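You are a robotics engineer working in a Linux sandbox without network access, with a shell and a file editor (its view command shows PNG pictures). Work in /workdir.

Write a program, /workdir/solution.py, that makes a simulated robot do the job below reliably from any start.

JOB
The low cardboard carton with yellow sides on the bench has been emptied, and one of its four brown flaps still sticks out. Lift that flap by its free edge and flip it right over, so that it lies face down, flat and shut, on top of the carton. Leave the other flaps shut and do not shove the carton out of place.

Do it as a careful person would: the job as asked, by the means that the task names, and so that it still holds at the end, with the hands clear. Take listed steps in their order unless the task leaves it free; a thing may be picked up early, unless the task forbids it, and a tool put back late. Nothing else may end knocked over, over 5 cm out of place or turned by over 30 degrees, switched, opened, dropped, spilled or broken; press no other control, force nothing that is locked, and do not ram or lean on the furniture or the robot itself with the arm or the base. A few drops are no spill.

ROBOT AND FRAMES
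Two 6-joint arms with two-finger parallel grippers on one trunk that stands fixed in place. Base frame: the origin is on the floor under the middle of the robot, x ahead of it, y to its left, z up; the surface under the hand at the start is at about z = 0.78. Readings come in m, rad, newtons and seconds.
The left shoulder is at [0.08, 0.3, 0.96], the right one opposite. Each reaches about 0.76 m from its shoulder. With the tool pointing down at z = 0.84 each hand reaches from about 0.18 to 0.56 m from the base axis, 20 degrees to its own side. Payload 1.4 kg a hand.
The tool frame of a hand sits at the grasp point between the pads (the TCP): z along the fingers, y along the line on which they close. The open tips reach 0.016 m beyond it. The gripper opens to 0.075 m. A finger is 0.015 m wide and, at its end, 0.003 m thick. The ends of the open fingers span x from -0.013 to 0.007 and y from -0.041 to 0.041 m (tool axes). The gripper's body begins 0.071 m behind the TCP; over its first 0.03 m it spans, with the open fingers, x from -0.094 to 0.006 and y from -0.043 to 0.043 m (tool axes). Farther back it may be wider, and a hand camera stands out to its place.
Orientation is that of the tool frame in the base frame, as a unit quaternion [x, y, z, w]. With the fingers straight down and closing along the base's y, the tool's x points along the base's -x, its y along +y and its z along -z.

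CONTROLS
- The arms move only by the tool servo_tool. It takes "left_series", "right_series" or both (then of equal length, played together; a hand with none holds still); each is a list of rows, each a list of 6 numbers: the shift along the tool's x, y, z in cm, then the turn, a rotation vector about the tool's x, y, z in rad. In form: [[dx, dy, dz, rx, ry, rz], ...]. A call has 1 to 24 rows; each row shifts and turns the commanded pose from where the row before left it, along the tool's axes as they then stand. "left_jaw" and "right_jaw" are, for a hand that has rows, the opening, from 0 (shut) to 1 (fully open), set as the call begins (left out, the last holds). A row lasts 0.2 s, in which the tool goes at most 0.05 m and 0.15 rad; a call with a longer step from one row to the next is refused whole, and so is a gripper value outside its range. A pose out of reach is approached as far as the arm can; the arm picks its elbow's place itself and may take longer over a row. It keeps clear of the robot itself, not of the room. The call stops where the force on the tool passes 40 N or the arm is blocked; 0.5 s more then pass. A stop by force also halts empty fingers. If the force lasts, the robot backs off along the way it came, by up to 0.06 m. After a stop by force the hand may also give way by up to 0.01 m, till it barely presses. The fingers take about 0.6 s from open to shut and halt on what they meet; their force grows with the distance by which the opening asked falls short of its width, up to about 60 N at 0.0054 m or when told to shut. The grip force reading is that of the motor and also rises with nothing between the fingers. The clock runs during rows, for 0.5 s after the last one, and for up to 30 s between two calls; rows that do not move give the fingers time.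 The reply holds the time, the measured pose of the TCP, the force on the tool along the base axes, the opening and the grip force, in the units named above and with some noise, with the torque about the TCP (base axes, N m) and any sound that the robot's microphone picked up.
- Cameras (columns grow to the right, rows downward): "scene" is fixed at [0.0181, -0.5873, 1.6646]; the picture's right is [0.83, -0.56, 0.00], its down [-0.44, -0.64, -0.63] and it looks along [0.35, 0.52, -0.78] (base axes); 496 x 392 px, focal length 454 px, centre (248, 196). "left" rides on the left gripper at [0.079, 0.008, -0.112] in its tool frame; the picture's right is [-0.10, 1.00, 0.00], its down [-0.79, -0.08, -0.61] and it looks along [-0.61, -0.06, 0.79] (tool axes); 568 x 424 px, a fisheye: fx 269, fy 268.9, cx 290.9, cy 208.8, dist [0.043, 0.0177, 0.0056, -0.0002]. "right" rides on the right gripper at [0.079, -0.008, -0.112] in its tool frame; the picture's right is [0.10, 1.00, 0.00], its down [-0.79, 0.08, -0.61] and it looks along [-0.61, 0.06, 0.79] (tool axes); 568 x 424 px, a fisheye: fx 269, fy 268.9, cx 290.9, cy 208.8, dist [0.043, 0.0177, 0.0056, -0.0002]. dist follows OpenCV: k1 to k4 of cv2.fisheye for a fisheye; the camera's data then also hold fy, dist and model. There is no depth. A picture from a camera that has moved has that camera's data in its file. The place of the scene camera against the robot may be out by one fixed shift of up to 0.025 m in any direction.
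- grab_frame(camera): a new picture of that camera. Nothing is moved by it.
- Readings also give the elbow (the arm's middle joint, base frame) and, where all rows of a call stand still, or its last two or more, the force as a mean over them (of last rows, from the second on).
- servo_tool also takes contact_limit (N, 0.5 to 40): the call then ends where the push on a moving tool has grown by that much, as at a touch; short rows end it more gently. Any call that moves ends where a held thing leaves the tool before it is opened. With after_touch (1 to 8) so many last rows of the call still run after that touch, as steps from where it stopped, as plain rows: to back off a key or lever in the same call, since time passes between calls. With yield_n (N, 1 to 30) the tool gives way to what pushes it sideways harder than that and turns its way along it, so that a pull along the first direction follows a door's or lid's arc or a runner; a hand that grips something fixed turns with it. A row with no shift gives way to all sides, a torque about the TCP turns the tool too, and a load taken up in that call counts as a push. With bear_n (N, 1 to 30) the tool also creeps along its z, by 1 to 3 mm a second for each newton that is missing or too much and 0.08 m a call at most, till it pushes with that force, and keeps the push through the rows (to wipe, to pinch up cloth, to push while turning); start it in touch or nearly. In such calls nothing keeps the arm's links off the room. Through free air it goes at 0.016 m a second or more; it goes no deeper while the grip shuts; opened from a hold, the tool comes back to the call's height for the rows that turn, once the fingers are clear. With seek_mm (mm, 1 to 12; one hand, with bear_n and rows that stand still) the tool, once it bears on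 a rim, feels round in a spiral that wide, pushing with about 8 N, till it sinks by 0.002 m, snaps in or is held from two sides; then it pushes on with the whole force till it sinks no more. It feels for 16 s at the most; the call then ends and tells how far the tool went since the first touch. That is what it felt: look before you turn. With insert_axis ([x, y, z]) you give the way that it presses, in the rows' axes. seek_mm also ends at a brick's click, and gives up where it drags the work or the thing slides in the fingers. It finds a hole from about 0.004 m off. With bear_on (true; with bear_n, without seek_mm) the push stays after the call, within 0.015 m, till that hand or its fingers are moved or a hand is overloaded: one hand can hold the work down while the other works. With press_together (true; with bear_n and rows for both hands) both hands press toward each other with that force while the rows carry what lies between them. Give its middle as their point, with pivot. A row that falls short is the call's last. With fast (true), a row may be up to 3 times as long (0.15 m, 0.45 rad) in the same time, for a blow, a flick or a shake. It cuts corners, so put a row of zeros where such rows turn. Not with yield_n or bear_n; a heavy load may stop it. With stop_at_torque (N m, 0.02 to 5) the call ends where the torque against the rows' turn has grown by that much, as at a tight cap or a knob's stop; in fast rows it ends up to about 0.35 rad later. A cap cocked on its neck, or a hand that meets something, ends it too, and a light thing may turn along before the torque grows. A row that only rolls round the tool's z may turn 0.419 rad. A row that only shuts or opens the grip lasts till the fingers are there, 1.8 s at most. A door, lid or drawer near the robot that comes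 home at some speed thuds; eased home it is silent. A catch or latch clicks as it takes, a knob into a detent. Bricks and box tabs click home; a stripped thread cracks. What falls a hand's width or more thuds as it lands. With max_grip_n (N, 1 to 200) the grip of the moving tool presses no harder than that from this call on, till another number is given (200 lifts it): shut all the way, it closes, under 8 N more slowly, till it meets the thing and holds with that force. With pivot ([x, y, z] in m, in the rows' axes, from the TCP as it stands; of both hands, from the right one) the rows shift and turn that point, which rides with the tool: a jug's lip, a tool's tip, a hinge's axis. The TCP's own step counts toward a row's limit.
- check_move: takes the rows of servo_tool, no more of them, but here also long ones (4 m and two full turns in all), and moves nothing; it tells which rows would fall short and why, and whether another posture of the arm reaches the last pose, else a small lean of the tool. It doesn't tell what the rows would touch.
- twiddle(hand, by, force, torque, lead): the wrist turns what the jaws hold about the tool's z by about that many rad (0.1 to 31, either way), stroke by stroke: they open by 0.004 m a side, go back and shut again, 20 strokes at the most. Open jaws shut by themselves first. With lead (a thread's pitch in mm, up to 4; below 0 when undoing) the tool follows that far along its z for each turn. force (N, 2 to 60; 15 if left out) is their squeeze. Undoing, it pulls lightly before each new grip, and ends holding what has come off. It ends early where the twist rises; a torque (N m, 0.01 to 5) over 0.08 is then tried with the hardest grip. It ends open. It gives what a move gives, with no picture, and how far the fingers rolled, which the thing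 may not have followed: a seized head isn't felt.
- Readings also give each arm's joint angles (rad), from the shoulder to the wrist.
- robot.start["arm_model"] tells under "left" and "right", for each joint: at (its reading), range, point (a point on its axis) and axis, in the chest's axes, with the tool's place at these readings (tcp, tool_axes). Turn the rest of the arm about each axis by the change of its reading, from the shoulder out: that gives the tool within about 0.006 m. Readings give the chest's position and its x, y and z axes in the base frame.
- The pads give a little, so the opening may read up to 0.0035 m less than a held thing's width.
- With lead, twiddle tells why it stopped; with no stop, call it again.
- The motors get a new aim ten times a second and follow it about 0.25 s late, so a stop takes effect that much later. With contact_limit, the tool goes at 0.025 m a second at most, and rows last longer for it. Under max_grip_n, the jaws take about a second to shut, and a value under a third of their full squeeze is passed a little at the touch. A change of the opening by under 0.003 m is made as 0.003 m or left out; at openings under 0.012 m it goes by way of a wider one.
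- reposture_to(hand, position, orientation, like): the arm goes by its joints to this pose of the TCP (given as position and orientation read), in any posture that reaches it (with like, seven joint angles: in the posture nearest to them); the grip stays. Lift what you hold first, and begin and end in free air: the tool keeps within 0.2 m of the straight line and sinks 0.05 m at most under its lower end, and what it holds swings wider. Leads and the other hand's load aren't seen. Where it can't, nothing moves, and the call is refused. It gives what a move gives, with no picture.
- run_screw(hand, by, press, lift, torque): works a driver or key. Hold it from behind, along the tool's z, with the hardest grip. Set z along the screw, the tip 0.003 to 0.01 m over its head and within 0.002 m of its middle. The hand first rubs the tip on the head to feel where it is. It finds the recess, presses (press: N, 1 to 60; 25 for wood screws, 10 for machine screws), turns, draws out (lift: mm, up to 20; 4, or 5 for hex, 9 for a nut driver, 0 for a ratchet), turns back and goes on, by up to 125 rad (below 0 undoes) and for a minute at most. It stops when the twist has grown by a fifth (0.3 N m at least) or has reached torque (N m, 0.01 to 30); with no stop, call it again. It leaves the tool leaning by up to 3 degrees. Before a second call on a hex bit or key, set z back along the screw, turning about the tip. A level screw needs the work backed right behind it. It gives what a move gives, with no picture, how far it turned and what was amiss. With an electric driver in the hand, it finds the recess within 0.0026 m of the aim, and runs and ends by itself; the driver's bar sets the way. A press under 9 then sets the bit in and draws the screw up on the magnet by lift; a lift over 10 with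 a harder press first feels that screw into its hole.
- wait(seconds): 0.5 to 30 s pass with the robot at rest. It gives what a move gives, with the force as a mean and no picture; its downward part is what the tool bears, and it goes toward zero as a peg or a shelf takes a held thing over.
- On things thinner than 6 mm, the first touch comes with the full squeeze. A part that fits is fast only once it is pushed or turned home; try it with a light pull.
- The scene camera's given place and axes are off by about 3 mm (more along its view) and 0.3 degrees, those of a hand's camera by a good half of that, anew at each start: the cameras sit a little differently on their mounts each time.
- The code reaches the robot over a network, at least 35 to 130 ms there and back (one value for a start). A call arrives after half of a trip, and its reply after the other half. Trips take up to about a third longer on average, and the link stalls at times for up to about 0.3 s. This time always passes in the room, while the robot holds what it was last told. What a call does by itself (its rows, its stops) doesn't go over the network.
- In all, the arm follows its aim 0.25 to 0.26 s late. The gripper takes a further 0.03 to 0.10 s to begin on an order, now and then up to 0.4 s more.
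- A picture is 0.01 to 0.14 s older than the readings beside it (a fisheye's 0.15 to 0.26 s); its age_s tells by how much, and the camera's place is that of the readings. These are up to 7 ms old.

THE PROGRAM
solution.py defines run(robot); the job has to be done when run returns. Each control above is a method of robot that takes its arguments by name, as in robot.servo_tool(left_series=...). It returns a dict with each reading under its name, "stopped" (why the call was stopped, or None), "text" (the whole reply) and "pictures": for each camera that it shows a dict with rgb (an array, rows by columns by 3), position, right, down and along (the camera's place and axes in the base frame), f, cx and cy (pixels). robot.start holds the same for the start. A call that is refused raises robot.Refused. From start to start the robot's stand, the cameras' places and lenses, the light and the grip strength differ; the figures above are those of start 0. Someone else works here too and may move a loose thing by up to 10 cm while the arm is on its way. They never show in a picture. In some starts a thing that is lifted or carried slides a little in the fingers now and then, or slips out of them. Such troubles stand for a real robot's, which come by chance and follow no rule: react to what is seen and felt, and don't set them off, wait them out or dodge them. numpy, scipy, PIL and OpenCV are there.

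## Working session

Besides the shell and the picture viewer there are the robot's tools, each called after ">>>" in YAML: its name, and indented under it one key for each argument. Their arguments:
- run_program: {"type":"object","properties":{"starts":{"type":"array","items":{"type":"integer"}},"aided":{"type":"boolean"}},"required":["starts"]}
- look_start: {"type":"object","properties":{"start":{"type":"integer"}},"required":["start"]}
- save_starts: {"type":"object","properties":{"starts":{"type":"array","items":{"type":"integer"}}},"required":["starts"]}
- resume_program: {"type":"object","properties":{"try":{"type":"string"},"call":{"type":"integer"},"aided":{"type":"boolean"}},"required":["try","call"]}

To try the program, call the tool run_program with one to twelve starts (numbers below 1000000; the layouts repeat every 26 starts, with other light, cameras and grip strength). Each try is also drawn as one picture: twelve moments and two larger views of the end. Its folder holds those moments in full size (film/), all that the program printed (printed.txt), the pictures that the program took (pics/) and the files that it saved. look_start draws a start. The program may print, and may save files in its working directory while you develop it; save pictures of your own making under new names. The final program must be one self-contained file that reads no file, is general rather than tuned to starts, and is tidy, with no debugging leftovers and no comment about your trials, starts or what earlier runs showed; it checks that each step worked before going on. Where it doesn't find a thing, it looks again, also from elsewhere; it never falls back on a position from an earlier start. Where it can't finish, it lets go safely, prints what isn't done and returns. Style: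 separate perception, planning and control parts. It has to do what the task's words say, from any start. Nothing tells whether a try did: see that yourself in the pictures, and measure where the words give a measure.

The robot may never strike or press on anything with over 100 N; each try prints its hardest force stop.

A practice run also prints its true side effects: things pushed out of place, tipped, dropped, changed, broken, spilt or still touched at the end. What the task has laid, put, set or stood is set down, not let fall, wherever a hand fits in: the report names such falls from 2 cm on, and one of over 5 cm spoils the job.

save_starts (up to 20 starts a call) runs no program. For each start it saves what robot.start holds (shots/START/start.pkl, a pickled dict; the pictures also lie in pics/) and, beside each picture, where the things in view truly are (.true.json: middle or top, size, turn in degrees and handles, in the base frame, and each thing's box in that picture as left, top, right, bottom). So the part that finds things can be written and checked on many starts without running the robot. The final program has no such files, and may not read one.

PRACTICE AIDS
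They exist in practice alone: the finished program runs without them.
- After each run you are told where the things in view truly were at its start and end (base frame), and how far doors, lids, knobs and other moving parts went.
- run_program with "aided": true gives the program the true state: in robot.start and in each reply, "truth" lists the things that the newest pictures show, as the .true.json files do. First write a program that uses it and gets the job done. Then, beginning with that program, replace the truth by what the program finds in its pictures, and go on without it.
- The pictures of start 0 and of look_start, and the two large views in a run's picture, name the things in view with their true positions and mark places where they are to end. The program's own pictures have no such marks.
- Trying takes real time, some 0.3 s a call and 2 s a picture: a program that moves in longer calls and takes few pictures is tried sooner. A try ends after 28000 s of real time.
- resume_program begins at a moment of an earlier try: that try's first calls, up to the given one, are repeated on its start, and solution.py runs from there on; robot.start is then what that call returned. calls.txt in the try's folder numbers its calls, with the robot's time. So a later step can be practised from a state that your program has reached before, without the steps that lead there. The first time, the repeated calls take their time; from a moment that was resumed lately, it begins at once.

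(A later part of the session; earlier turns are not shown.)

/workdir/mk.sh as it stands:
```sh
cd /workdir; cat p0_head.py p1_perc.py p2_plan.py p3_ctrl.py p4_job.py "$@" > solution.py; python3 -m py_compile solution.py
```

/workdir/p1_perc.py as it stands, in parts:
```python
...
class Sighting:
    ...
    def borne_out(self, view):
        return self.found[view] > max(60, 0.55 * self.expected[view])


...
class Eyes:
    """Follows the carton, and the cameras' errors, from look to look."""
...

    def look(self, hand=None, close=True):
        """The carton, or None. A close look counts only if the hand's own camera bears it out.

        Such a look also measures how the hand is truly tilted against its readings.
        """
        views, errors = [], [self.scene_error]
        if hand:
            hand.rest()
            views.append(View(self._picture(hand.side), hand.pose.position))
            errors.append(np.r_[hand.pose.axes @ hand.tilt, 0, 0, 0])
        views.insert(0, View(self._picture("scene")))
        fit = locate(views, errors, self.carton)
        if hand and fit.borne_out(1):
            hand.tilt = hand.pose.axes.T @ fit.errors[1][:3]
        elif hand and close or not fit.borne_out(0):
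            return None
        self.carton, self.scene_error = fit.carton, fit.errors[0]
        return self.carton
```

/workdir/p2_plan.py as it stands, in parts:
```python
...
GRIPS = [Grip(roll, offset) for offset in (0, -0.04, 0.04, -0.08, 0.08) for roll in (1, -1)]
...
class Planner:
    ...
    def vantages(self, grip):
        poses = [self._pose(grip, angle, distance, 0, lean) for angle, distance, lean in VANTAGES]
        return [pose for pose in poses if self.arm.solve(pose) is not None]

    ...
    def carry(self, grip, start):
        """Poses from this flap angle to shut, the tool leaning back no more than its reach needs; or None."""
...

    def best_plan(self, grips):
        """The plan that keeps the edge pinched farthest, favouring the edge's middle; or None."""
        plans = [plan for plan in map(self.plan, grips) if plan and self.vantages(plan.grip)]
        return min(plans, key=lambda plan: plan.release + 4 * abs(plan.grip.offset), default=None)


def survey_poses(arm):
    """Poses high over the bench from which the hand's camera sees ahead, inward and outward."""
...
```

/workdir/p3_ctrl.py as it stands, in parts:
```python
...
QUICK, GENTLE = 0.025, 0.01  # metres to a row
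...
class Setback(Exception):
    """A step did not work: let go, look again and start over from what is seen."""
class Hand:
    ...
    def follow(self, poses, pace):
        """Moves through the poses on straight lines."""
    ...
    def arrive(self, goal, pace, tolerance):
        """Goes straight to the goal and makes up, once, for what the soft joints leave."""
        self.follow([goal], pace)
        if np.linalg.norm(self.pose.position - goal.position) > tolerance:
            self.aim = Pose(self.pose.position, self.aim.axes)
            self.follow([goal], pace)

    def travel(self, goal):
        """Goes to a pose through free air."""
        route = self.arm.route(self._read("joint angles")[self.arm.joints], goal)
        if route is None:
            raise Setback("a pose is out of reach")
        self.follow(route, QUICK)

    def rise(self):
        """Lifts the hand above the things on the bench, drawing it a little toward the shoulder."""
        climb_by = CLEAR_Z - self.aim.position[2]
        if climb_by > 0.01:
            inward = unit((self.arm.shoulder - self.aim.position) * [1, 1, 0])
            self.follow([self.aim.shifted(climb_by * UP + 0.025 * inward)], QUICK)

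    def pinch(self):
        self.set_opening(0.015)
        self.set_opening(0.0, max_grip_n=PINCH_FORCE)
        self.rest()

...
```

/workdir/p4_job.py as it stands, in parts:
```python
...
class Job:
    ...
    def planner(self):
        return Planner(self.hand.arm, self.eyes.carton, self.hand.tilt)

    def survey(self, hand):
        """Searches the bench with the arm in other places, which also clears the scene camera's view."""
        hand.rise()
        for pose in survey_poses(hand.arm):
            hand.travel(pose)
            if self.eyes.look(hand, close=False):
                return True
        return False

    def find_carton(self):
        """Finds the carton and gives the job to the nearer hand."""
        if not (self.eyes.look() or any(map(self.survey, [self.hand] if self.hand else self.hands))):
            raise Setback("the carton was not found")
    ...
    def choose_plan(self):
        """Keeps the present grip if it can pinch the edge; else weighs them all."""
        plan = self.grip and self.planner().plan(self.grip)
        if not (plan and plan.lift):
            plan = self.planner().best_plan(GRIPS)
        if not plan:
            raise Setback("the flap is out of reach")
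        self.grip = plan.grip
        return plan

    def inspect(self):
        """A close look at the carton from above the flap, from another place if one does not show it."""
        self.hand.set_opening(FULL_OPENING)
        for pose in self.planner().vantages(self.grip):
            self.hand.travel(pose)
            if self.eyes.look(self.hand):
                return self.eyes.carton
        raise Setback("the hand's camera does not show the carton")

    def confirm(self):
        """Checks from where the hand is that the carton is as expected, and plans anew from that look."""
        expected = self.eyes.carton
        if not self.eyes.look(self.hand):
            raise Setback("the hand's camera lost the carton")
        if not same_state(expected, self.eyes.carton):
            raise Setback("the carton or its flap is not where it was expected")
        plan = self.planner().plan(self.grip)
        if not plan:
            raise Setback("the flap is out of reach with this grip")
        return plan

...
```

View /workdir/runs/007_start0/film.png

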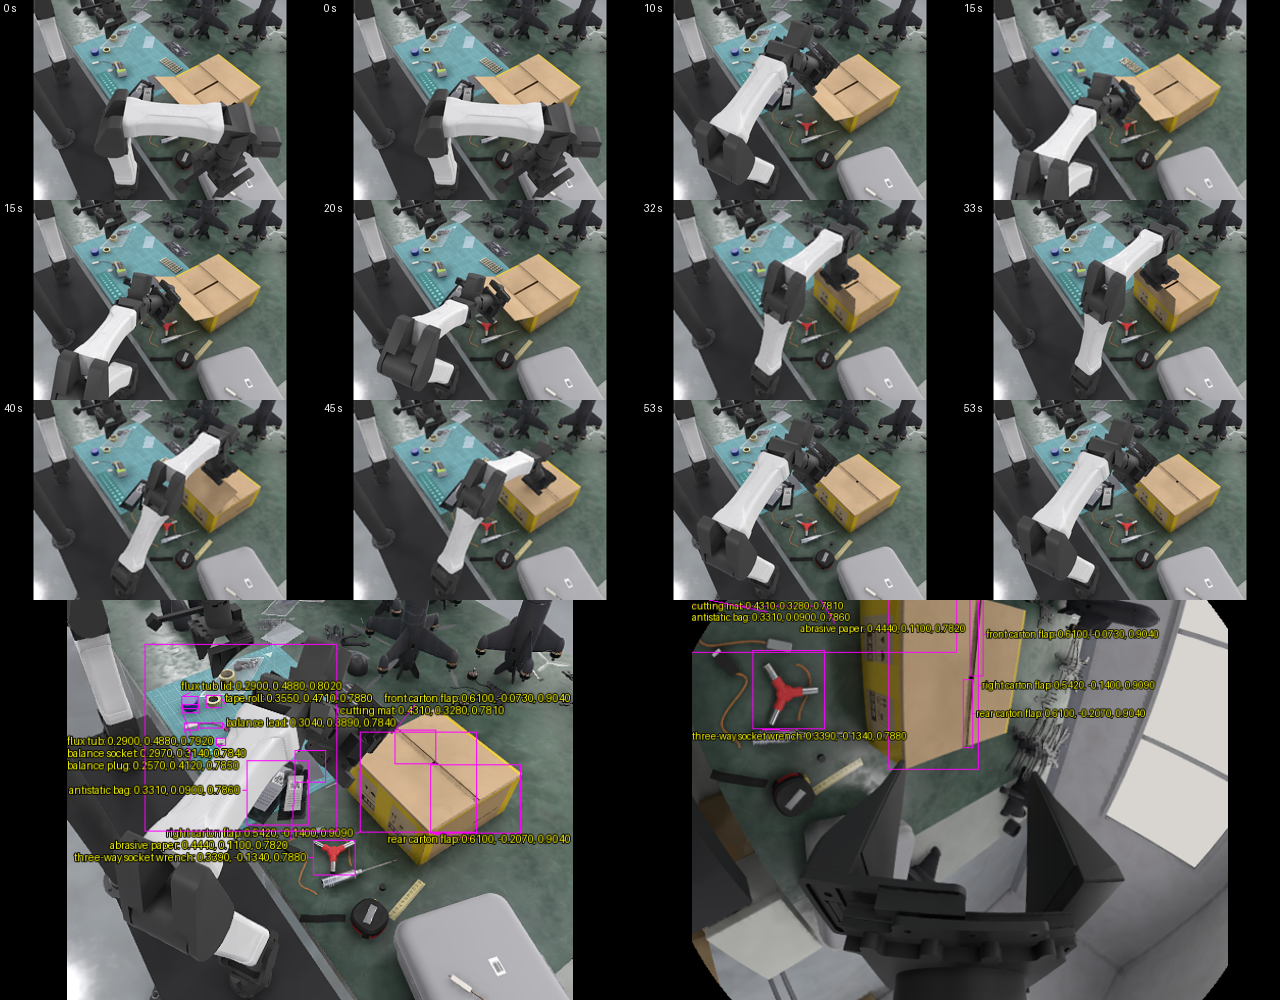

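>>> run_program:
  starts: [1,2,3,4]
  aided: true

```text
start 1: the program ran to its end; ended at 58 s after 37 calls; force stops 0; side effects: none; picture: runs/008_start1/film.png
truly, at the start (base frame, m): right carton flap middle [0.523, -0.14, 0.935], turned to 150.3 degrees (shut 0.0, open 150.0); lipo battery middle [0.436, 0.269, 0.804], turned 78.0 degrees; balance socket middle [0.397, 0.314, 0.784], turned 150.0 degrees; battery lead middle [0.444, 0.329, 0.793]; battery strap middle [0.338, -0.254, 0.781], its own corners [[0.381, -0.273, 0.781], [0.306, -0.221, 0.781], [0.296, -0.233, 0.779], [0.371, -0.285, 0.781]], 100% lying open; battery plug middle [0.449, 0.351, 0.786], turned 21.0 degrees; balance lead middle [0.404, 0.389, 0.784]; tape measure middle [0.411, -0.31, 0.795], turned -170.0 degrees; balance plug middle [0.357, 0.412, 0.785], turned 166.0 degrees; cutting mat middle [0.531, 0.328, 0.781], turned 180.0 degrees; silver hex driver middle [0.462, -0.215, 0.79], turned -14.0 degrees; receiver lead middle [0.364, -0.148, 0.782]; rubber bung middle [0.479, -0.268, 0.784], turned -180.0 degrees; tape roll middle [0.455, 0.471, 0.788], turned -180.0 degrees; flux tub lid middle [0.39, 0.488, 0.802], turned 180.0 degrees; flux tub middle [0.39, 0.488, 0.792], turned -180.0 degrees
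truly, at the end (base frame, m): right carton flap middle [0.64, -0.139, 0.909], turned to -0.0 degrees (shut 0.0, open 150.0); lipo battery middle [0.436, 0.269, 0.804], turned 78.0 degrees; balance socket middle [0.397, 0.314, 0.784], turned 150.0 degrees; battery lead middle [0.444, 0.329, 0.793]; battery plug middle [0.449, 0.351, 0.786], turned 21.0 degrees; balance lead middle [0.404, 0.389, 0.784]; balance plug middle [0.357, 0.412, 0.785], turned 166.0 degrees; cutting mat middle [0.531, 0.328, 0.781], turned 180.0 degrees; tape roll middle [0.455, 0.471, 0.788], turned -180.0 degrees; flux tub lid middle [0.39, 0.488, 0.802], turned 180.0 degrees; flux tub middle [0.39, 0.488, 0.792], turned -180.0 degrees; antistatic bag middle [0.431, 0.09, 0.786], turned 180.0 degrees; abrasive paper middle [0.544, 0.11, 0.782], its own corners [[0.555, 0.052, 0.782], [0.579, 0.156, 0.782], [0.533, 0.167, 0.782], [0.509, 0.063, 0.782]], 100% lying open; antistatic bag middle [0.46, 0.047, 0.788], turned 180.0 degrees; screw bag middle [0.558, 0.54, 0.796], turned -180.0 degrees; front carton flap middle [0.709, -0.073, 0.904], turned to -0.0 degrees (shut 0.0, open 150.0)
truly, parts that move: right carton flap turns from 0 (shut) to 150 (open) degrees: 150.3 at the start, -0 to 150.3 on the way, -0 at the end; rear carton flap turns from 0 (shut) to 150 (open) degrees: -0 at the start, -0 to -0 on the way, -0 at the end; front carton flap turns from 0 (shut) to 150 (open) degrees: -0 at the start, -0 to -0 on the way, -0 at the end; left carton flap turns from 0 (shut) to 150 (open) degrees: -0 at the start, -0 to -0 on the way, -0 at the end
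look [ 3.3 -0.2  2.4] [  0.2 148.7] 150.3 [255.] [280.] [ 0.   0.2 -0. ] 0.2s
plan Grip(roll=1, offset=0) 14 107 0.7s
    150@[0 0 0] 150@[0 0 0] 150@[0 0 0]
look [-0.2  3.  -0.1] [  0.2 148.4] 150.3 [214. 179.] [280. 197.] [ 0.6  0.6 -1.5] 1.4s
plan Grip(roll=1, offset=0) 14 107 0.1s
    150@[0 0 0]
look [-0.4  5.1  1.4] [  0.2 148.9] 150.3 [260. 217.] [280. 242.] [ 0.8  0.5 -1. ] 1.3s
    150@[0 0 0] 150@[0 0 0]
look [0.5 4.2 1.1] [  0.2 148.7] 150.3 [258. 198.] [280. 237.] [ 0.9  0.6 -0.5] 1.4s
    150@[0 0 0] 150@[0 0 0] 147@[0 0 0] 107@[-2  1  0] 107@[-2  1  0]
look [0.2 3.3 0.3] [ -0.1 107.1] 107.2 [189. 233.] [309. 257.] [ 0.2  0.5 -1.7] 1.3s
    45@[-2  1  0] 4@[-2  1  0] -0@[-2  1  0] -0@[-2  1  0] -0@[-2  1  0] -0@[-2  1  0] -0@[-2  1  0] -0@[-2  1  0] -0@[-2  1  0]
look [-0.1  4.  -1.3] [-0.1 -0.1] -0.0 [176. 180.] [230. 185.] [ 0.8  0.8 -1.2] 1.3s
Done: the flap lies shut (seen at -0.1 degrees).

start 2: the program ran to its end; ended at 53 s after 36 calls; force stops 0; side effects: none; picture: runs/008_start2/film.png
truly, at the start (base frame, m): right carton flap middle [0.473, -0.14, 0.935], turned to 150.3 degrees (shut 0.0, open 150.0); lipo battery middle [0.386, 0.269, 0.804], turned 78.0 degrees; battery lead middle [0.394, 0.329, 0.793]; tape measure middle [0.361, -0.31, 0.795], turned -170.0 degrees; battery plug middle [0.399, 0.351, 0.786], turned 21.0 degrees; balance socket middle [0.347, 0.314, 0.784], turned 150.0 degrees; battery strap middle [0.288, -0.254, 0.781], its own corners [[0.331, -0.273, 0.781], [0.256, -0.221, 0.781], [0.246, -0.233, 0.779], [0.321, -0.285, 0.781]], 100% lying open; cutting mat middle [0.481, 0.328, 0.781], turned 180.0 degrees; balance lead middle [0.354, 0.389, 0.784]; silver hex driver middle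 [0.412, -0.215, 0.79], turned -14.0 degrees; rubber bung middle [0.429, -0.268, 0.784], turned -180.0 degrees; balance plug middle [0.307, 0.412, 0.785], turned 166.0 degrees; short ruler middle [0.453, -0.316, 0.781], turned -166.0 degrees; receiver lead middle [0.314, -0.148, 0.782]; tape roll middle [0.405, 0.471, 0.788], turned -180.0 degrees; three-way socket wrench middle [0.389, -0.134, 0.788], turned 112.0 degrees
truly, at the end (base frame, m): right carton flap middle [0.589, -0.139, 0.909], turned to -0.0 degrees (shut 0.0, open 150.0); lipo battery middle [0.386, 0.269, 0.804], turned 78.0 degrees; battery lead middle [0.394, 0.329, 0.793]; battery plug middle [0.399, 0.351, 0.786], turned 21.0 degrees; balance socket middle [0.347, 0.314, 0.784], turned 150.0 degrees; cutting mat middle [0.481, 0.328, 0.781], turned 180.0 degrees; balance lead middle [0.354, 0.389, 0.784]; balance plug middle [0.307, 0.412, 0.785], turned 166.0 degrees; tape roll middle [0.405, 0.471, 0.788], turned -180.0 degrees; flux tub lid middle [0.34, 0.488, 0.802], turned 180.0 degrees; flux tub middle [0.34, 0.488, 0.792], turned -180.0 degrees; antistatic bag middle [0.381, 0.09, 0.786], turned 180.0 degrees; abrasive paper middle [0.494, 0.11, 0.782], its own corners [[0.505, 0.052, 0.782], [0.529, 0.156, 0.782], [0.483, 0.167, 0.782], [0.459, 0.063, 0.782]], 100% lying open; antistatic bag middle [0.41, 0.047, 0.788], turned 180.0 degrees; screw bag middle [0.508, 0.54, 0.796], turned -180.0 degrees; small zip bag middle [0.651, 0.405, 0.782], its own corners [[0.635, 0.343, 0.782], [0.71, 0.429, 0.782], [0.666, 0.467, 0.782], [0.591, 0.381, 0.782]], 100% lying open
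truly, parts that move: right carton flap turns from 0 (shut) to 150 (open) degrees: 150.3 at the start, -0 to 150.3 on the way, -0 at the end; front carton flap turns from 0 (shut) to 150 (open) degrees: -0 at the start, -0 to -0 on the way, -0 at the end; rear carton flap turns from 0 (shut) to 150 (open) degrees: -0 at the start, -0 to -0 on the way, -0 at the end; left carton flap turns from 0 (shut) to 150 (open) degrees: -0 at the start, -0 to -0 on the way, -0 at the end
look [6.3 5.7 2.1] [  0.2 149.2] 150.3 [240.] [287.] [-0.1  0.2 -0. ] 0.2s
plan Grip(roll=1, offset=0) 15 104 0.6s
    150@[0 0 0] 150@[0 0 0] 150@[0 0 0]
look [ 2.8  2.3 -4.3] [  0.3 148.8] 150.3 [162. 216.] [287. 236.] [ 4.8  0.8 -1.8] 1.4s
plan Grip(roll=1, offset=0) 15 104 0.1s
    150@[0 0 0]
look [3.7 2.4 0.2] [  0.2 149.3] 150.3 [244. 204.] [286. 243.] [ 4.5 -0.  -1. ] 1.3s
    150@[0 0 0] 150@[0 0 0]
look [ 5.   2.5 -0.6] [  0.2 149.7] 150.3 [242. 193.] [287. 238.] [ 4.8 -0.4 -0.5] 1.4s
    150@[0 0 0] 148@[0 0 0] 146@[0 0 0] 103@[-3  1  1] 103@[-3  1  0]
look [ 1.1  3.1 -3.1] [  0.2 102.9] 102.9 [194. 228.] [312. 257.] [ 3.6  0.1 -4. ] 1.4s
    35@[-3  1  0] -0@[-3  1  0] -0@[-3  1  0] -0@[-3  1  0] -0@[-3  1  0] -0@[-3  1  0] -0@[-3  1  0] -0@[-3  1  0]
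look [ 3.   3.  -3.2] [ 0.1 -0.2] -0.0 [123. 186.] [239. 191.] [ 4.8  0.6 -1.7] 1.3s
Done: the flap lies shut (seen at -0.2 degrees).

start 3: the program ran to its end; ended at 50 s after 35 calls; force stops 0; side effects: none; picture: runs/008_start3/film.png
truly, at the start (base frame, m): right carton flap middle [0.423, -0.14, 0.935], turned to 150.3 degrees (shut 0.0, open 150.0); receiver aerial middle [0.329, -0.537, 0.906], turned -180.0 degrees; case lid middle [0.363, -0.547, 0.894], turned to -0.0 degrees (shut 0.0, open 105.0); dipole aerial middle [0.336, -0.621, 0.908], turned 180.0 degrees; lipo battery middle [0.336, 0.269, 0.804], turned 78.0 degrees; battery lead middle [0.344, 0.329, 0.793]; balance socket middle [0.297, 0.314, 0.784], turned 150.0 degrees; battery plug middle [0.349, 0.351, 0.786], turned 21.0 degrees; balance lead middle [0.304, 0.389, 0.784]; grey carrying case middle [0.372, -0.55, 0.824], turned 164.0 degrees; balance plug middle [0.257, 0.412, 0.785], turned 166.0 degrees; cutting mat middle [0.431, 0.328, 0.781], turned 180.0 degrees; tape measure middle [0.311, -0.31, 0.795], turned -170.0 degrees; flux tub lid middle [0.29, 0.488, 0.802], turned 180.0 degrees; tape roll middle [0.355, 0.471, 0.788], turned -180.0 degrees; flux tub middle [0.29, 0.488, 0.792], turned -180.0 degrees
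truly, at the end (base frame, m): right carton flap middle [0.537, -0.137, 0.909], turned to -0.0 degrees (shut 0.0, open 150.0); lipo battery middle [0.336, 0.269, 0.804], turned 78.0 degrees; battery lead middle [0.344, 0.329, 0.793]; balance socket middle [0.297, 0.314, 0.784], turned 150.0 degrees; battery plug middle [0.349, 0.351, 0.786], turned 21.0 degrees; balance lead middle [0.304, 0.389, 0.784]; balance plug middle [0.257, 0.412, 0.785], turned 166.0 degrees; cutting mat middle [0.431, 0.328, 0.781], turned 180.0 degrees; flux tub lid middle [0.29, 0.488, 0.802], turned 180.0 degrees; tape roll middle [0.355, 0.471, 0.788], turned -180.0 degrees; flux tub middle [0.29, 0.488, 0.792], turned -180.0 degrees; front carton flap middle [0.607, -0.071, 0.904], turned to -0.0 degrees (shut 0.0, open 150.0); rear carton flap middle [0.604, -0.205, 0.904], turned to -0.0 degrees (shut 0.0, open 150.0); antistatic bag middle [0.331, 0.09, 0.786], turned 180.0 degrees; three-way socket wrench middle [0.339, -0.134, 0.788], turned 112.0 degrees; servo lead middle [0.373, -0.147, 0.782]
truly, parts that move: right carton flap turns from 0 (shut) to 150 (open) degrees: 150.3 at the start, -0 to 150.3 on the way, -0 at the end; case lid turns from 0 (shut) to 105 (open) degrees: -0 at the start, -0 to -0 on the way, -0 at the end; rear carton flap turns from 0 (shut) to 150 (open) degrees: -0 at the start, -0 to -0 on the way, -0 at the end; front carton flap turns from 0 (shut) to 150 (open) degrees: -0 at the start, -0 to -0 on the way, -0 at the end; left carton flap turns from 0 (shut) to 150 (open) degrees: -0 at the start, -0 to -0 on the way, -0 at the end
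look [-9.1 -8.6  4.7] [ -0.1 148. ] 150.3 [146.] [148.] [ 0.1 -0.  -0. ] 0.2s
plan Grip(roll=-1, offset=0) 16 101 0.4s
    150@[0 0 0] 150@[0 0 0]
look [-2.   3.9  2.4] [ -0.1 148.4] 150.3 [146. 253.] [148. 272.] [-2.3  1.2 -1.6] 1.3s
plan Grip(roll=-1, offset=0) 16 101 0.1s
    150@[0 0 0]
look [-4.2  5.9  7. ] [ -0.2 148.9] 150.3 [146. 206.] [148. 225.] [-2.   0.3 -1.2] 1.3s
    150@[0 0 0] 150@[0 0 0]
look [-2.7  3.4  7.8] [ -0.2 148.9] 150.3 [143. 192.] [148. 217.] [-1.7  0.8 -1. ] 1.3s
    150@[0 0 0] 148@[0 0 0] 146@[0 0 0] 101@[-4  4  1] 101@[-4  4  0]
look [ 1.4  3.7 -0.8] [ -1.1 101.2] 101.4 [165. 173.] [181. 193.] [-2.9  2.  -1.2] 1.3s
    31@[-4  4  0] -0@[-4  4  0] -0@[-4  4  0] -0@[-4  4  0] -0@[-4  4  0] -0@[-4  4  0] -0@[-4  4  0] -0@[-4  4  0]
look [-2.5  4.3  4. ] [-1.1  0. ] -0.0 [ 89. 179.] [ 93. 181.] [-2.3  1.1 -1.3] 1.2s
Done: the flap lies shut (seen at 0.0 degrees).

start 4: the program ran to its end; ended at 59 s after 39 calls; force stops 0; side effects: none; picture: runs/008_start4/film.png
truly, at the start (base frame, m): right carton flap middle [0.523, -0.14, 0.935], turned to 150.3 degrees (shut 0.0, open 150.0); lipo battery middle [0.436, 0.269, 0.804], turned 78.0 degrees; balance socket middle [0.397, 0.314, 0.784], turned 150.0 degrees; battery lead middle [0.444, 0.329, 0.793]; battery strap middle [0.338, -0.254, 0.781], its own corners [[0.381, -0.273, 0.781], [0.306, -0.221, 0.781], [0.296, -0.233, 0.779], [0.371, -0.285, 0.781]], 100% lying open; battery plug middle [0.449, 0.351, 0.786], turned 21.0 degrees; tape measure middle [0.411, -0.31, 0.795], turned -170.0 degrees; balance lead middle [0.404, 0.389, 0.784]; balance plug middle [0.357, 0.412, 0.785], turned 166.0 degrees; cutting mat middle [0.531, 0.328, 0.781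], turned 180.0 degrees; silver hex driver middle [0.462, -0.215, 0.79], turned -14.0 degrees; receiver lead middle [0.364, -0.148, 0.782]; rubber bung middle [0.479, -0.268, 0.784], turned -180.0 degrees; tape roll middle [0.455, 0.471, 0.788], turned -180.0 degrees; flux tub lid middle [0.39, 0.488, 0.802], turned 180.0 degrees; flux tub middle [0.39, 0.488, 0.792], turned -180.0 degrees
truly, at the end (base frame, m): right carton flap middle [0.641, -0.14, 0.909], turned to -0.0 degrees (shut 0.0, open 150.0); lipo battery middle [0.436, 0.269, 0.804], turned 78.0 degrees; balance socket middle [0.397, 0.314, 0.784], turned 150.0 degrees; battery lead middle [0.444, 0.329, 0.793]; battery plug middle [0.449, 0.351, 0.786], turned 21.0 degrees; balance lead middle [0.404, 0.389, 0.784]; balance plug middle [0.357, 0.412, 0.785], turned 166.0 degrees; cutting mat middle [0.531, 0.328, 0.781], turned 180.0 degrees; tape roll middle [0.455, 0.471, 0.788], turned -180.0 degrees; flux tub lid middle [0.39, 0.488, 0.802], turned 180.0 degrees; flux tub middle [0.39, 0.488, 0.792], turned -180.0 degrees; antistatic bag middle [0.431, 0.09, 0.786], turned 180.0 degrees; abrasive paper middle [0.544, 0.11, 0.782], its own corners [[0.555, 0.052, 0.782], [0.579, 0.156, 0.782], [0.533, 0.167, 0.782], [0.509, 0.063, 0.782]], 100% lying open; antistatic bag middle [0.46, 0.047, 0.788], turned 180.0 degrees; screw bag middle [0.558, 0.54, 0.796], turned -180.0 degrees; front carton flap middle [0.71, -0.073, 0.904], turned to -0.0 degrees (shut 0.0, open 150.0)
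truly, parts that move: right carton flap turns from 0 (shut) to 150 (open) degrees: 150.3 at the start, -0 to 150.3 on the way, -0 at the end; front carton flap turns from 0 (shut) to 150 (open) degrees: -0 at the start, -0 to -0 on the way, -0 at the end; rear carton flap turns from 0 (shut) to 150 (open) degrees: -0 at the start, -0 to -0 on the way, -0 at the end; left carton flap turns from 0 (shut) to 150 (open) degrees: -0 at the start, -0 to -0 on the way, -0 at the end
look [-10.8   4.7   3.5] [ -0.1 148.1] 150.3 [266.] [283.] [-0.  0. -0.] 0.2s
plan Grip(roll=1, offset=0) 14 107 0.7s
    150@[0 0 0] 150@[0 0 0] 150@[0 0 0]
look [ 6.7 -4.5 -5.7] [ -0.3 148.4] 150.3 [265. 205.] [283. 228.] [-1.2 -1.3  0.8] 1.4s
plan Grip(roll=1, offset=0) 14 107 0.1s
    150@[0 0 0]
look [ 6.  -3.1 -2.7] [ -0.2 148.7] 150.3 [263. 200.] [283. 241.] [-1.7 -1.5  0.5] 1.3s
    150@[0 0 0] 150@[0 0 0]
look [ 6.6 -3.5 -3.6] [ -0.3 148.7] 150.3 [263. 164.] [283. 235.] [-1.5 -1.4  0.9] 1.4s
    150@[0 0 0] 150@[0 0 0] 146@[0 0 0] 145@[0 0 0] 108@[2 0 4] 107@[0 0 0]
look [ 6.4 -4.5 -0.7] [ -0.3 106.4] 106.6 [248. 234.] [309. 257.] [-0.8 -1.7  1.7] 1.4s
    47@[0 0 0] 9@[0 0 0] 3@[0 0 0] -0@[0 0 0] -0@[0 0 0] -0@[0 0 0] -0@[0 0 0] -0@[0 0 0] -0@[0 0 0] -0@[0 0 0]
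look [ 6.3 -2.5 -4.4] [-0.3 -0.1] -0.0 [226. 181.] [229. 187.] [-1.2 -1.5  1.1] 1.4s
Done: the flap lies shut (seen at -0.1 degrees).
```

```bash
cd /workdir && python3 - <<'EOF'
import re
def sub(f, a, b):
    s = open(f).read()
    assert s.count(a) == 1, (f, a, s.count(a))
    open(f, 'w').write(s.replace(a, b))

sub('p1_perc.py', '''    def look(self, hand=None, close=True):
        """The carton, or None. A close look counts only if the hand's own camera bears it out.

        Such a look also measures how the hand is truly tilted against its readings.
        """''', '''    def look(self, hand=None, close=False):
        """The carton, or None. A close look counts only if the hand's own camera bears it out.

        That camera also measures how the hand is truly tilted against its readings.
        """''')
sub('p1_perc.py', '''        elif hand and close or not fit.borne_out(0):''', '''        elif close or not fit.borne_out(0):''')

sub('p2_plan.py', '''    def best_plan(self, grips):
        """The plan that keeps the edge pinched farthest, favouring the edge's middle; or None."""
        plans = [plan for plan in map(self.plan, grips) if plan and self.vantages(plan.grip)]
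        return min(plans, key=lambda plan: plan.release + 4 * abs(plan.grip.offset), default=None)
''', '''    def best_plan(self, present):
        """The plan that keeps the edge pinched farthest, favouring its middle and the present grip; or None."""
        def cost(plan):
            return plan.release + 4 * abs(plan.grip.offset) + 0.2 * (plan.grip != present)

        plans = [plan for plan in map(self.plan, GRIPS) if plan and self.vantages(plan.grip)]
        return min(plans, key=cost, default=None)
''')

sub('p4_job.py', '''        hand.rise()
        for pose in survey_poses(hand.arm):
            hand.travel(pose)
            if self.eyes.look(hand, close=False):
                return True
        return False
''', '''        hand.rise()
        parked, carton = hand.aim, None
        for pose in survey_poses(hand.arm):
            hand.travel(pose)
            carton = self.eyes.look(hand)
            if carton:
                break
        hand.travel(parked)
        return carton
''')
sub('p4_job.py', '''        """Keeps the present grip if it can pinch the edge; else weighs them all."""
        plan = self.grip and self.planner().plan(self.grip)
        if not (plan and plan.lift):
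            plan = self.planner().best_plan(GRIPS)
        if not plan:''', '''        plan = self.planner().best_plan(self.grip)
        if not plan:''')
sub('p4_job.py', "            if self.eyes.look(self.hand):\n", "            if self.eyes.look(self.hand, close=True):\n")
sub('p4_job.py', "        if not self.eyes.look(self.hand):\n", "        if not self.eyes.look(self.hand, close=True):\n")
EOF
cat > fault1.py <<'EOF'


ATTEMPTS = 9
def PRELUDE(robot):
    state = dict(looks=0, lifts=0, flats=0)
    _look = Eyes.look
    def look(s, hand=None, close=False):
        state['looks'] += 1
        if state['looks'] == 1:
            print('FAULT first look blind'); return None
        if state['looks'] in (2, 4):
            keep = s.carton, s.scene_error
            _look(s, hand, close); s.carton, s.scene_error = keep
            print('FAULT look dropped'); return None
        return _look(s, hand, close)
    Eyes.look = look
    _lift = Job.lift
    def lift(s, plan):
        state['lifts'] += 1
        if state['lifts'] == 1:
            s.hand.arrive(plan.first, GENTLE, 0.005); s.hand.pinch(); s.hand.follow(plan.lift[1:7], GENTLE)
            raise Setback('FAULT slip')
        return _lift(s, plan)
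    Job.lift = lift
    _flat = Job.lay_flat
    def lay_flat(s, carry):
        state['flats'] += 1
        cut = {1: 20, 2: 3, 3: 1}.get(state['flats'])
        if cut:
            s.hand.follow(carry[:-cut], GENTLE)
            raise Setback('FAULT stop')
        _flat(s, carry)
    Job.lay_flat = lay_flat
EOF
sh mk.sh dev_shim.py fault1.py && echo ok
```

```text
ok
```

>>> run_program:
  starts: [3,4]
  aided: true

```text
start 3: the program ran to its end; ended at 120 s after 96 calls; force stops 0; side effects: none; picture: runs/009_start3/film.png
truly, at the start (base frame, m): right carton flap middle [0.423, -0.14, 0.935], turned to 150.3 degrees (shut 0.0, open 150.0); receiver aerial middle [0.329, -0.537, 0.906], turned -180.0 degrees; case lid middle [0.363, -0.547, 0.894], turned to -0.0 degrees (shut 0.0, open 105.0); dipole aerial middle [0.336, -0.621, 0.908], turned 180.0 degrees; lipo battery middle [0.336, 0.269, 0.804], turned 78.0 degrees; battery lead middle [0.344, 0.329, 0.793]; balance socket middle [0.297, 0.314, 0.784], turned 150.0 degrees; battery plug middle [0.349, 0.351, 0.786], turned 21.0 degrees; balance lead middle [0.304, 0.389, 0.784]; grey carrying case middle [0.372, -0.55, 0.824], turned 164.0 degrees; balance plug middle [0.257, 0.412, 0.785], turned 166.0 degrees; cutting mat middle [0.431, 0.328, 0.781], turned 180.0 degrees; tape measure middle [0.311, -0.31, 0.795], turned -170.0 degrees; flux tub lid middle [0.29, 0.488, 0.802], turned 180.0 degrees; tape roll middle [0.355, 0.471, 0.788], turned -180.0 degrees; flux tub middle [0.29, 0.488, 0.792], turned -180.0 degrees
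truly, at the end (base frame, m): right carton flap middle [0.509, -0.137, 0.959], turned to 54.8 degrees (shut 0.0, open 150.0); lipo battery middle [0.336, 0.269, 0.804], turned 78.0 degrees; battery lead middle [0.344, 0.329, 0.793]; balance socket middle [0.297, 0.314, 0.784], turned 150.0 degrees; battery plug middle [0.349, 0.351, 0.786], turned 21.0 degrees; balance lead middle [0.304, 0.389, 0.784]; balance plug middle [0.257, 0.412, 0.785], turned 166.0 degrees; cutting mat middle [0.431, 0.328, 0.781], turned 180.0 degrees; flux tub lid middle [0.29, 0.488, 0.802], turned 180.0 degrees; tape roll middle [0.355, 0.471, 0.788], turned -180.0 degrees; flux tub middle [0.29, 0.488, 0.792], turned -180.0 degrees; antistatic bag middle [0.331, 0.09, 0.786], turned 180.0 degrees; three-way socket wrench middle [0.339, -0.134, 0.788], turned 112.0 degrees; rear carton flap middle [0.605, -0.205, 0.904], turned to -0.0 degrees (shut 0.0, open 150.0); front carton flap middle [0.607, -0.071, 0.904], turned to -0.0 degrees (shut 0.0, open 150.0); servo lead middle [0.373, -0.147, 0.782]
truly, parts that move: right carton flap turns from 0 (shut) to 150 (open) degrees: 150.3 at the start, 54.8 to 150.3 on the way, 54.8 at the end; case lid turns from 0 (shut) to 105 (open) degrees: -0 at the start, -0 to -0 on the way, -0 at the end; rear carton flap turns from 0 (shut) to 150 (open) degrees: -0 at the start, -0 to -0 on the way, -0 at the end; front carton flap turns from 0 (shut) to 150 (open) degrees: -0 at the start, -0 to -0 on the way, -0 at the end; left carton flap turns from 0 (shut) to 150 (open) degrees: -0 at the start, -0 to -0 on the way, -0 at the end
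9.7] [ -0.3 149.6] 150.3 [146. 105.] [148. 109.] [-2.8  1.8 -2. ] 0.6s
plan Grip(roll=-1, offset=0) 15 104 0.5s
    150@[0 0 0] 150@[0 0 0] 150@[0 0 0] 150@[0 0 0]
look [-2.2  4.6  5.2] [ -0.1 148.1] 150.3 [146. 187.] [148. 201.] [-2.1  1.2 -1.5] 1.3s
FAULT look dropped
    150@[0 0 0]
look [-3.4  5.   4.8] [ -0.1 148.2] 150.3 [146. 212.] [148. 228.] [-2.3  0.5 -1.2] 1.3s
plan Grip(roll=-1, offset=0) 16 101 0.4s
    150@[0 0 0]
look [-5.   5.9  6.7] [ -0.2 148.7] 150.3 [146. 208.] [148. 224.] [-2.   0.3 -1.1] 1.4s
    150@[0 0 0] 150@[0 0 0]
look [-3.1  3.5  8.2] [ -0.2 148.9] 150.3 [143. 192.] [148. 216.] [-1.7  0.7 -0.9] 1.4s
Setback: FAULT slip.
    150@[0 0 0] 149@[0 0 0] 146@[0 0 0] 128@[-2  1  0] 128@[-2  1  0] 128@[-2  1  0] 128@[-2  1  0] 128@[-2  1  0]
look [-0.6  4.   5.6] [ -0.4 126.5] 128.1 [177. 244.] [180. 254.] [-2.2  0.8 -1.5] 1.3s
plan Grip(roll=-1, offset=0) 9 103 0.5s
    128@[-2  1  0]
look [0.3 3.7 5.6] [ -0.4 126.8] 128.1 [176. 230.] [180. 242.] [-2.3  0.8 -1.3] 1.3s
    128@[-2  1  0] 128@[-2  1  0]
look [0.4 3.6 6. ] [ -0.4 126.9] 128.1 [172. 218.] [180. 237.] [-2.1  1.  -1.4] 1.4s
    128@[-2  1  0] 128@[-2  1  0] 127@[-2  1  0] 103@[-3  4  1] 103@[-4  4  0]
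look [ 2.   3.5 -1. ] [ -0.9 103.3] 103.4 [166. 176.] [180. 195.] [-2.8  1.9 -1.2] 1.4s
Setback: FAULT stop.
Setback: the right hand stopped short (out of reach).
    55@[-4  4  0] 55@[-4  4  0] 55@[-4  4  0] 55@[-4  4  0] 55@[-4  4  0]
look [-1.9  5.8  3.3] [-0.8 53.9] 54.8 [173. 176.] [180. 185.] [-2.3  0.9 -1.1] 1.4s
Setback: the flap is out of reach.
    55@[-4  4  0] 55@[-4  4  0]
look [-1.6  4.2  2.7] [-0.8 53.9] 54.8 [173. 193.] [180. 199.] [-2.5  0.7 -1.3] 1.4s
Setback: the flap is out of reach.
    55@[-4  4  0] 55@[-4  4  0]
look [-1.1  4.2  3.3] [-0.8 53.9] 54.8 [173. 173.] [180. 182.] [-2.3  0.8 -0.9] 1.4s
Setback: the flap is out of reach.
    55@[-4  4  0] 55@[-4  4  0]
look [-1.  3.  3.] [-0.8 53.9] 54.8 [173. 191.] [180. 200.] [-2.5  0.8 -1.1] 1.4s
Setback: the flap is out of reach.
    55@[-4  4  0] 55@[-4  4  0]
look [-1.   3.7  2.9] [-0.8 53.9] 54.8 [173. 183.] [180. 190.] [-2.4  0.8 -1. ] 1.3s
Setback: the flap is out of reach.
    55@[-4  4  0] 55@[-4  4  0]
look [-1.   3.1  3. ] [-0.8 53.9] 54.8 [173. 184.] [180. 192.] [-2.4  0.8 -1.1] 1.3s
Setback: the flap is out of reach.
    55@[-4  4  0] 55@[-4  4  0]
look [-1.   3.2  2.9] [-0.8 53.9] 54.8 [173. 192.] [180. 200.] [-2.5  0.8 -1.1] 1.3s
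Not done: the flap was not seen lying flat and shut on the carton.

start 4: the program ran to its end; ended at 156 s after 98 calls; force stops 0; side effects: none; picture: runs/009_start4/film.png
truly, at the start (base frame, m): right carton flap middle [0.523, -0.14, 0.935], turned to 150.3 degrees (shut 0.0, open 150.0); lipo battery middle [0.436, 0.269, 0.804], turned 78.0 degrees; balance socket middle [0.397, 0.314, 0.784], turned 150.0 degrees; battery lead middle [0.444, 0.329, 0.793]; battery strap middle [0.338, -0.254, 0.781], its own corners [[0.381, -0.273, 0.781], [0.306, -0.221, 0.781], [0.296, -0.233, 0.779], [0.371, -0.285, 0.781]], 100% lying open; battery plug middle [0.449, 0.351, 0.786], turned 21.0 degrees; tape measure middle [0.411, -0.31, 0.795], turned -170.0 degrees; balance lead middle [0.404, 0.389, 0.784]; balance plug middle [0.357, 0.412, 0.785], turned 166.0 degrees; cutting mat middle [0.531, 0.328, 0.781], turned 180.0 degrees; silver hex driver middle [0.462, -0.215, 0.79], turned -14.0 degrees; receiver lead middle [0.364, -0.148, 0.782]; rubber bung middle [0.479, -0.268, 0.784], turned -180.0 degrees; tape roll middle [0.455, 0.471, 0.788], turned -180.0 degrees; flux tub lid middle [0.39, 0.488, 0.802], turned 180.0 degrees; flux tub middle [0.39, 0.488, 0.792], turned -180.0 degrees
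truly, at the end (base frame, m): right carton flap middle [0.641, -0.14, 0.909], turned to -0.0 degrees (shut 0.0, open 150.0); lipo battery middle [0.436, 0.269, 0.804], turned 78.0 degrees; balance socket middle [0.397, 0.314, 0.784], turned 150.0 degrees; battery lead middle [0.444, 0.329, 0.793]; battery plug middle [0.449, 0.351, 0.786], turned 21.0 degrees; balance lead middle [0.404, 0.389, 0.784]; balance plug middle [0.357, 0.412, 0.785], turned 166.0 degrees; cutting mat middle [0.531, 0.328, 0.781], turned 180.0 degrees; tape roll middle [0.455, 0.471, 0.788], turned -180.0 degrees; flux tub lid middle [0.39, 0.488, 0.802], turned 180.0 degrees; flux tub middle [0.39, 0.488, 0.792], turned -180.0 degrees; antistatic bag middle [0.431, 0.09, 0.786], turned 180.0 degrees; abrasive paper middle [0.544, 0.11, 0.782], its own corners [[0.555, 0.052, 0.782], [0.579, 0.156, 0.782], [0.533, 0.167, 0.782], [0.509, 0.063, 0.782]], 100% lying open; antistatic bag middle [0.46, 0.047, 0.788], turned 180.0 degrees; screw bag middle [0.558, 0.54, 0.796], turned -180.0 degrees; rear carton flap middle [0.71, -0.207, 0.904], turned to -0.0 degrees (shut 0.0, open 150.0)
truly, parts that move: right carton flap turns from 0 (shut) to 150 (open) degrees: 150.3 at the start, -0 to 150.3 on the way, -0 at the end; front carton flap turns from 0 (shut) to 150 (open) degrees: -0 at the start, -0 to -0 on the way, -0 at the end; rear carton flap turns from 0 (shut) to 150 (open) degrees: -0 at the start, -0 to -0 on the way, -0 at the end; left carton flap turns from 0 (shut) to 150 (open) degrees: -0 at the start, -0 to -0 on the way, -0 at the end
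FAULT first look blind
    150@ 150@[0 0 0]
look [ 6.2  0.4 -6.3] [ -0.3 148.7] 150.3 [270. 195.] [283. 214.] [-1.1 -2.1  0.2] 0.7s
FAULT look dropped
    150@[0 0 0]
look [-6.5 -6.1  1.5] [ -0.2 148.3] 150.3 [270.  60.] [283.  78.] [ 0.2 -2.9  0.4] 0.6s
Setback: a pose is out of reach.
look [-10.8   4.9   3.4] [ -0.2 148.2] 150.3 [270.] [283.] [-0.   0.1 -0. ] 0.6s
FAULT look dropped
    150@[0 0 0]
look [ 6.8 -1.4 -6.6] [ -0.3 148.7] 150.3 [270. 193.] [283. 211.] [-1.1 -2.2  0.2] 1.4s
plan Grip(roll=1, offset=0) 14 107 0.8s
    150@[0 0 0] 150@[0 0 0] 150@[0 0 0]
look [ 7.6 -6.2 -5.9] [ -0.2 148.5] 150.3 [251. 206.] [283. 234.] [-1.3 -1.4  1.1] 1.4s
plan Grip(roll=1, offset=0) 14 107 0.8s
    150@[0 0 0]
look [ 5.8 -2.6 -2.8] [ -0.2 148.7] 150.3 [260. 198.] [283. 239.] [-1.5 -1.5  0.6] 1.4s
    150@[0 0 0] 150@[0 0 0]
look [ 6.8 -3.3 -3.1] [ -0.3 148.6] 150.3 [261. 175.] [283. 236.] [-1.5 -1.5  1. ] 1.3s
Setback: FAULT slip.
    150@[0 0 0] 149@[0 0 0] 146@[0 0 0] 128@[0 0 0] 128@[0 0 0] 128@[0 0 0] 128@[0 0 0] 128@[0 0 0]
look [ 7.5 -3.4 -3.6] [ -0.2 126.8] 128.3 [274. 226.] [313. 250.] [-1.2 -1.7  1.1] 1.3s
plan Grip(roll=1, offset=0) 7 109 0.7s
    128@[0 0 0]
look [ 5.7 -5.5 -5.3] [ -0.1 127. ] 128.3 [248. 221.] [313. 243.] [-1.2 -1.3  1.4] 1.4s
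    128@[0 0 0] 128@[0 0 0]
look [ 6.6 -4.7 -3.7] [ -0.2 127.7] 128.3 [238. 214.] [313. 253.] [-1.2 -1.6  1.4] 1.4s
    128@[0 0 0] 128@[0 0 0] 128@[0 0 0] 110@[0 1 0] 110@[0 1 0]
look [ 6.  -5.2 -1.1] [ -0.4 109.7] 109.9 [244. 233.] [312. 255.] [-0.8 -1.8  1.6] 1.4s
Setback: FAULT stop.
    60@[0 1 0] 60@[0 1 0] 60@[0 1 0] 60@[0 1 0] 60@[0 1 0]
look [ 6.2 -2.9 -4.1] [-0.4 59.5] 59.9 [230. 163.] [245. 170.] [-1.1 -1.5  1.1] 1.4s
plan Grip(roll=-1, offset=0) 0 69 0.8s
    60@[0 1 0] 60@[0 1 0]
look [ 1.2 -3.4 -6.7] [-0.4 59.5] 59.9 [223. 158.] [245. 178.] [-0.9 -1.4  0.9] 1.4s
Setback: FAULT stop.
    60@[0 1 0] 60@[0 1 0] 60@[0 1 0] 13@[0 1 0] 13@[0 1 0] 4@[0 1 0] 4@[0 1 0] 4@[0 1 0]
look [ 2.4 -3.  -6.8] [-0.3  3.8] 4.1 [221. 175.] [227. 180.] [-0.6 -1.5  1.3] 1.4s
plan Grip(roll=-1, offset=0) 0 13 0.4s
    4@[0 1 0]
look [ 1.3 -8.1 -5.8] [-0.4  4.3] 4.1 [210. 138.] [227. 175.] [-1.2 -1.2  1.1] 1.4s
Setback: FAULT stop.
    4@[0 1 0] 4@[0 1 0] 4@[0 1 0] 4@[0 1 0] 4@[0 1 0] -0@[0 1 0] -0@[0 1 0] -0@[0 1 0]
look [ 2.1 -3.5 -6.8] [-0.3 -0.1] -0.0 [226. 183.] [229. 185.] [-0.7 -1.5  1.2] 1.4s
Done: the flap lies shut (seen at -0.1 degrees).
```

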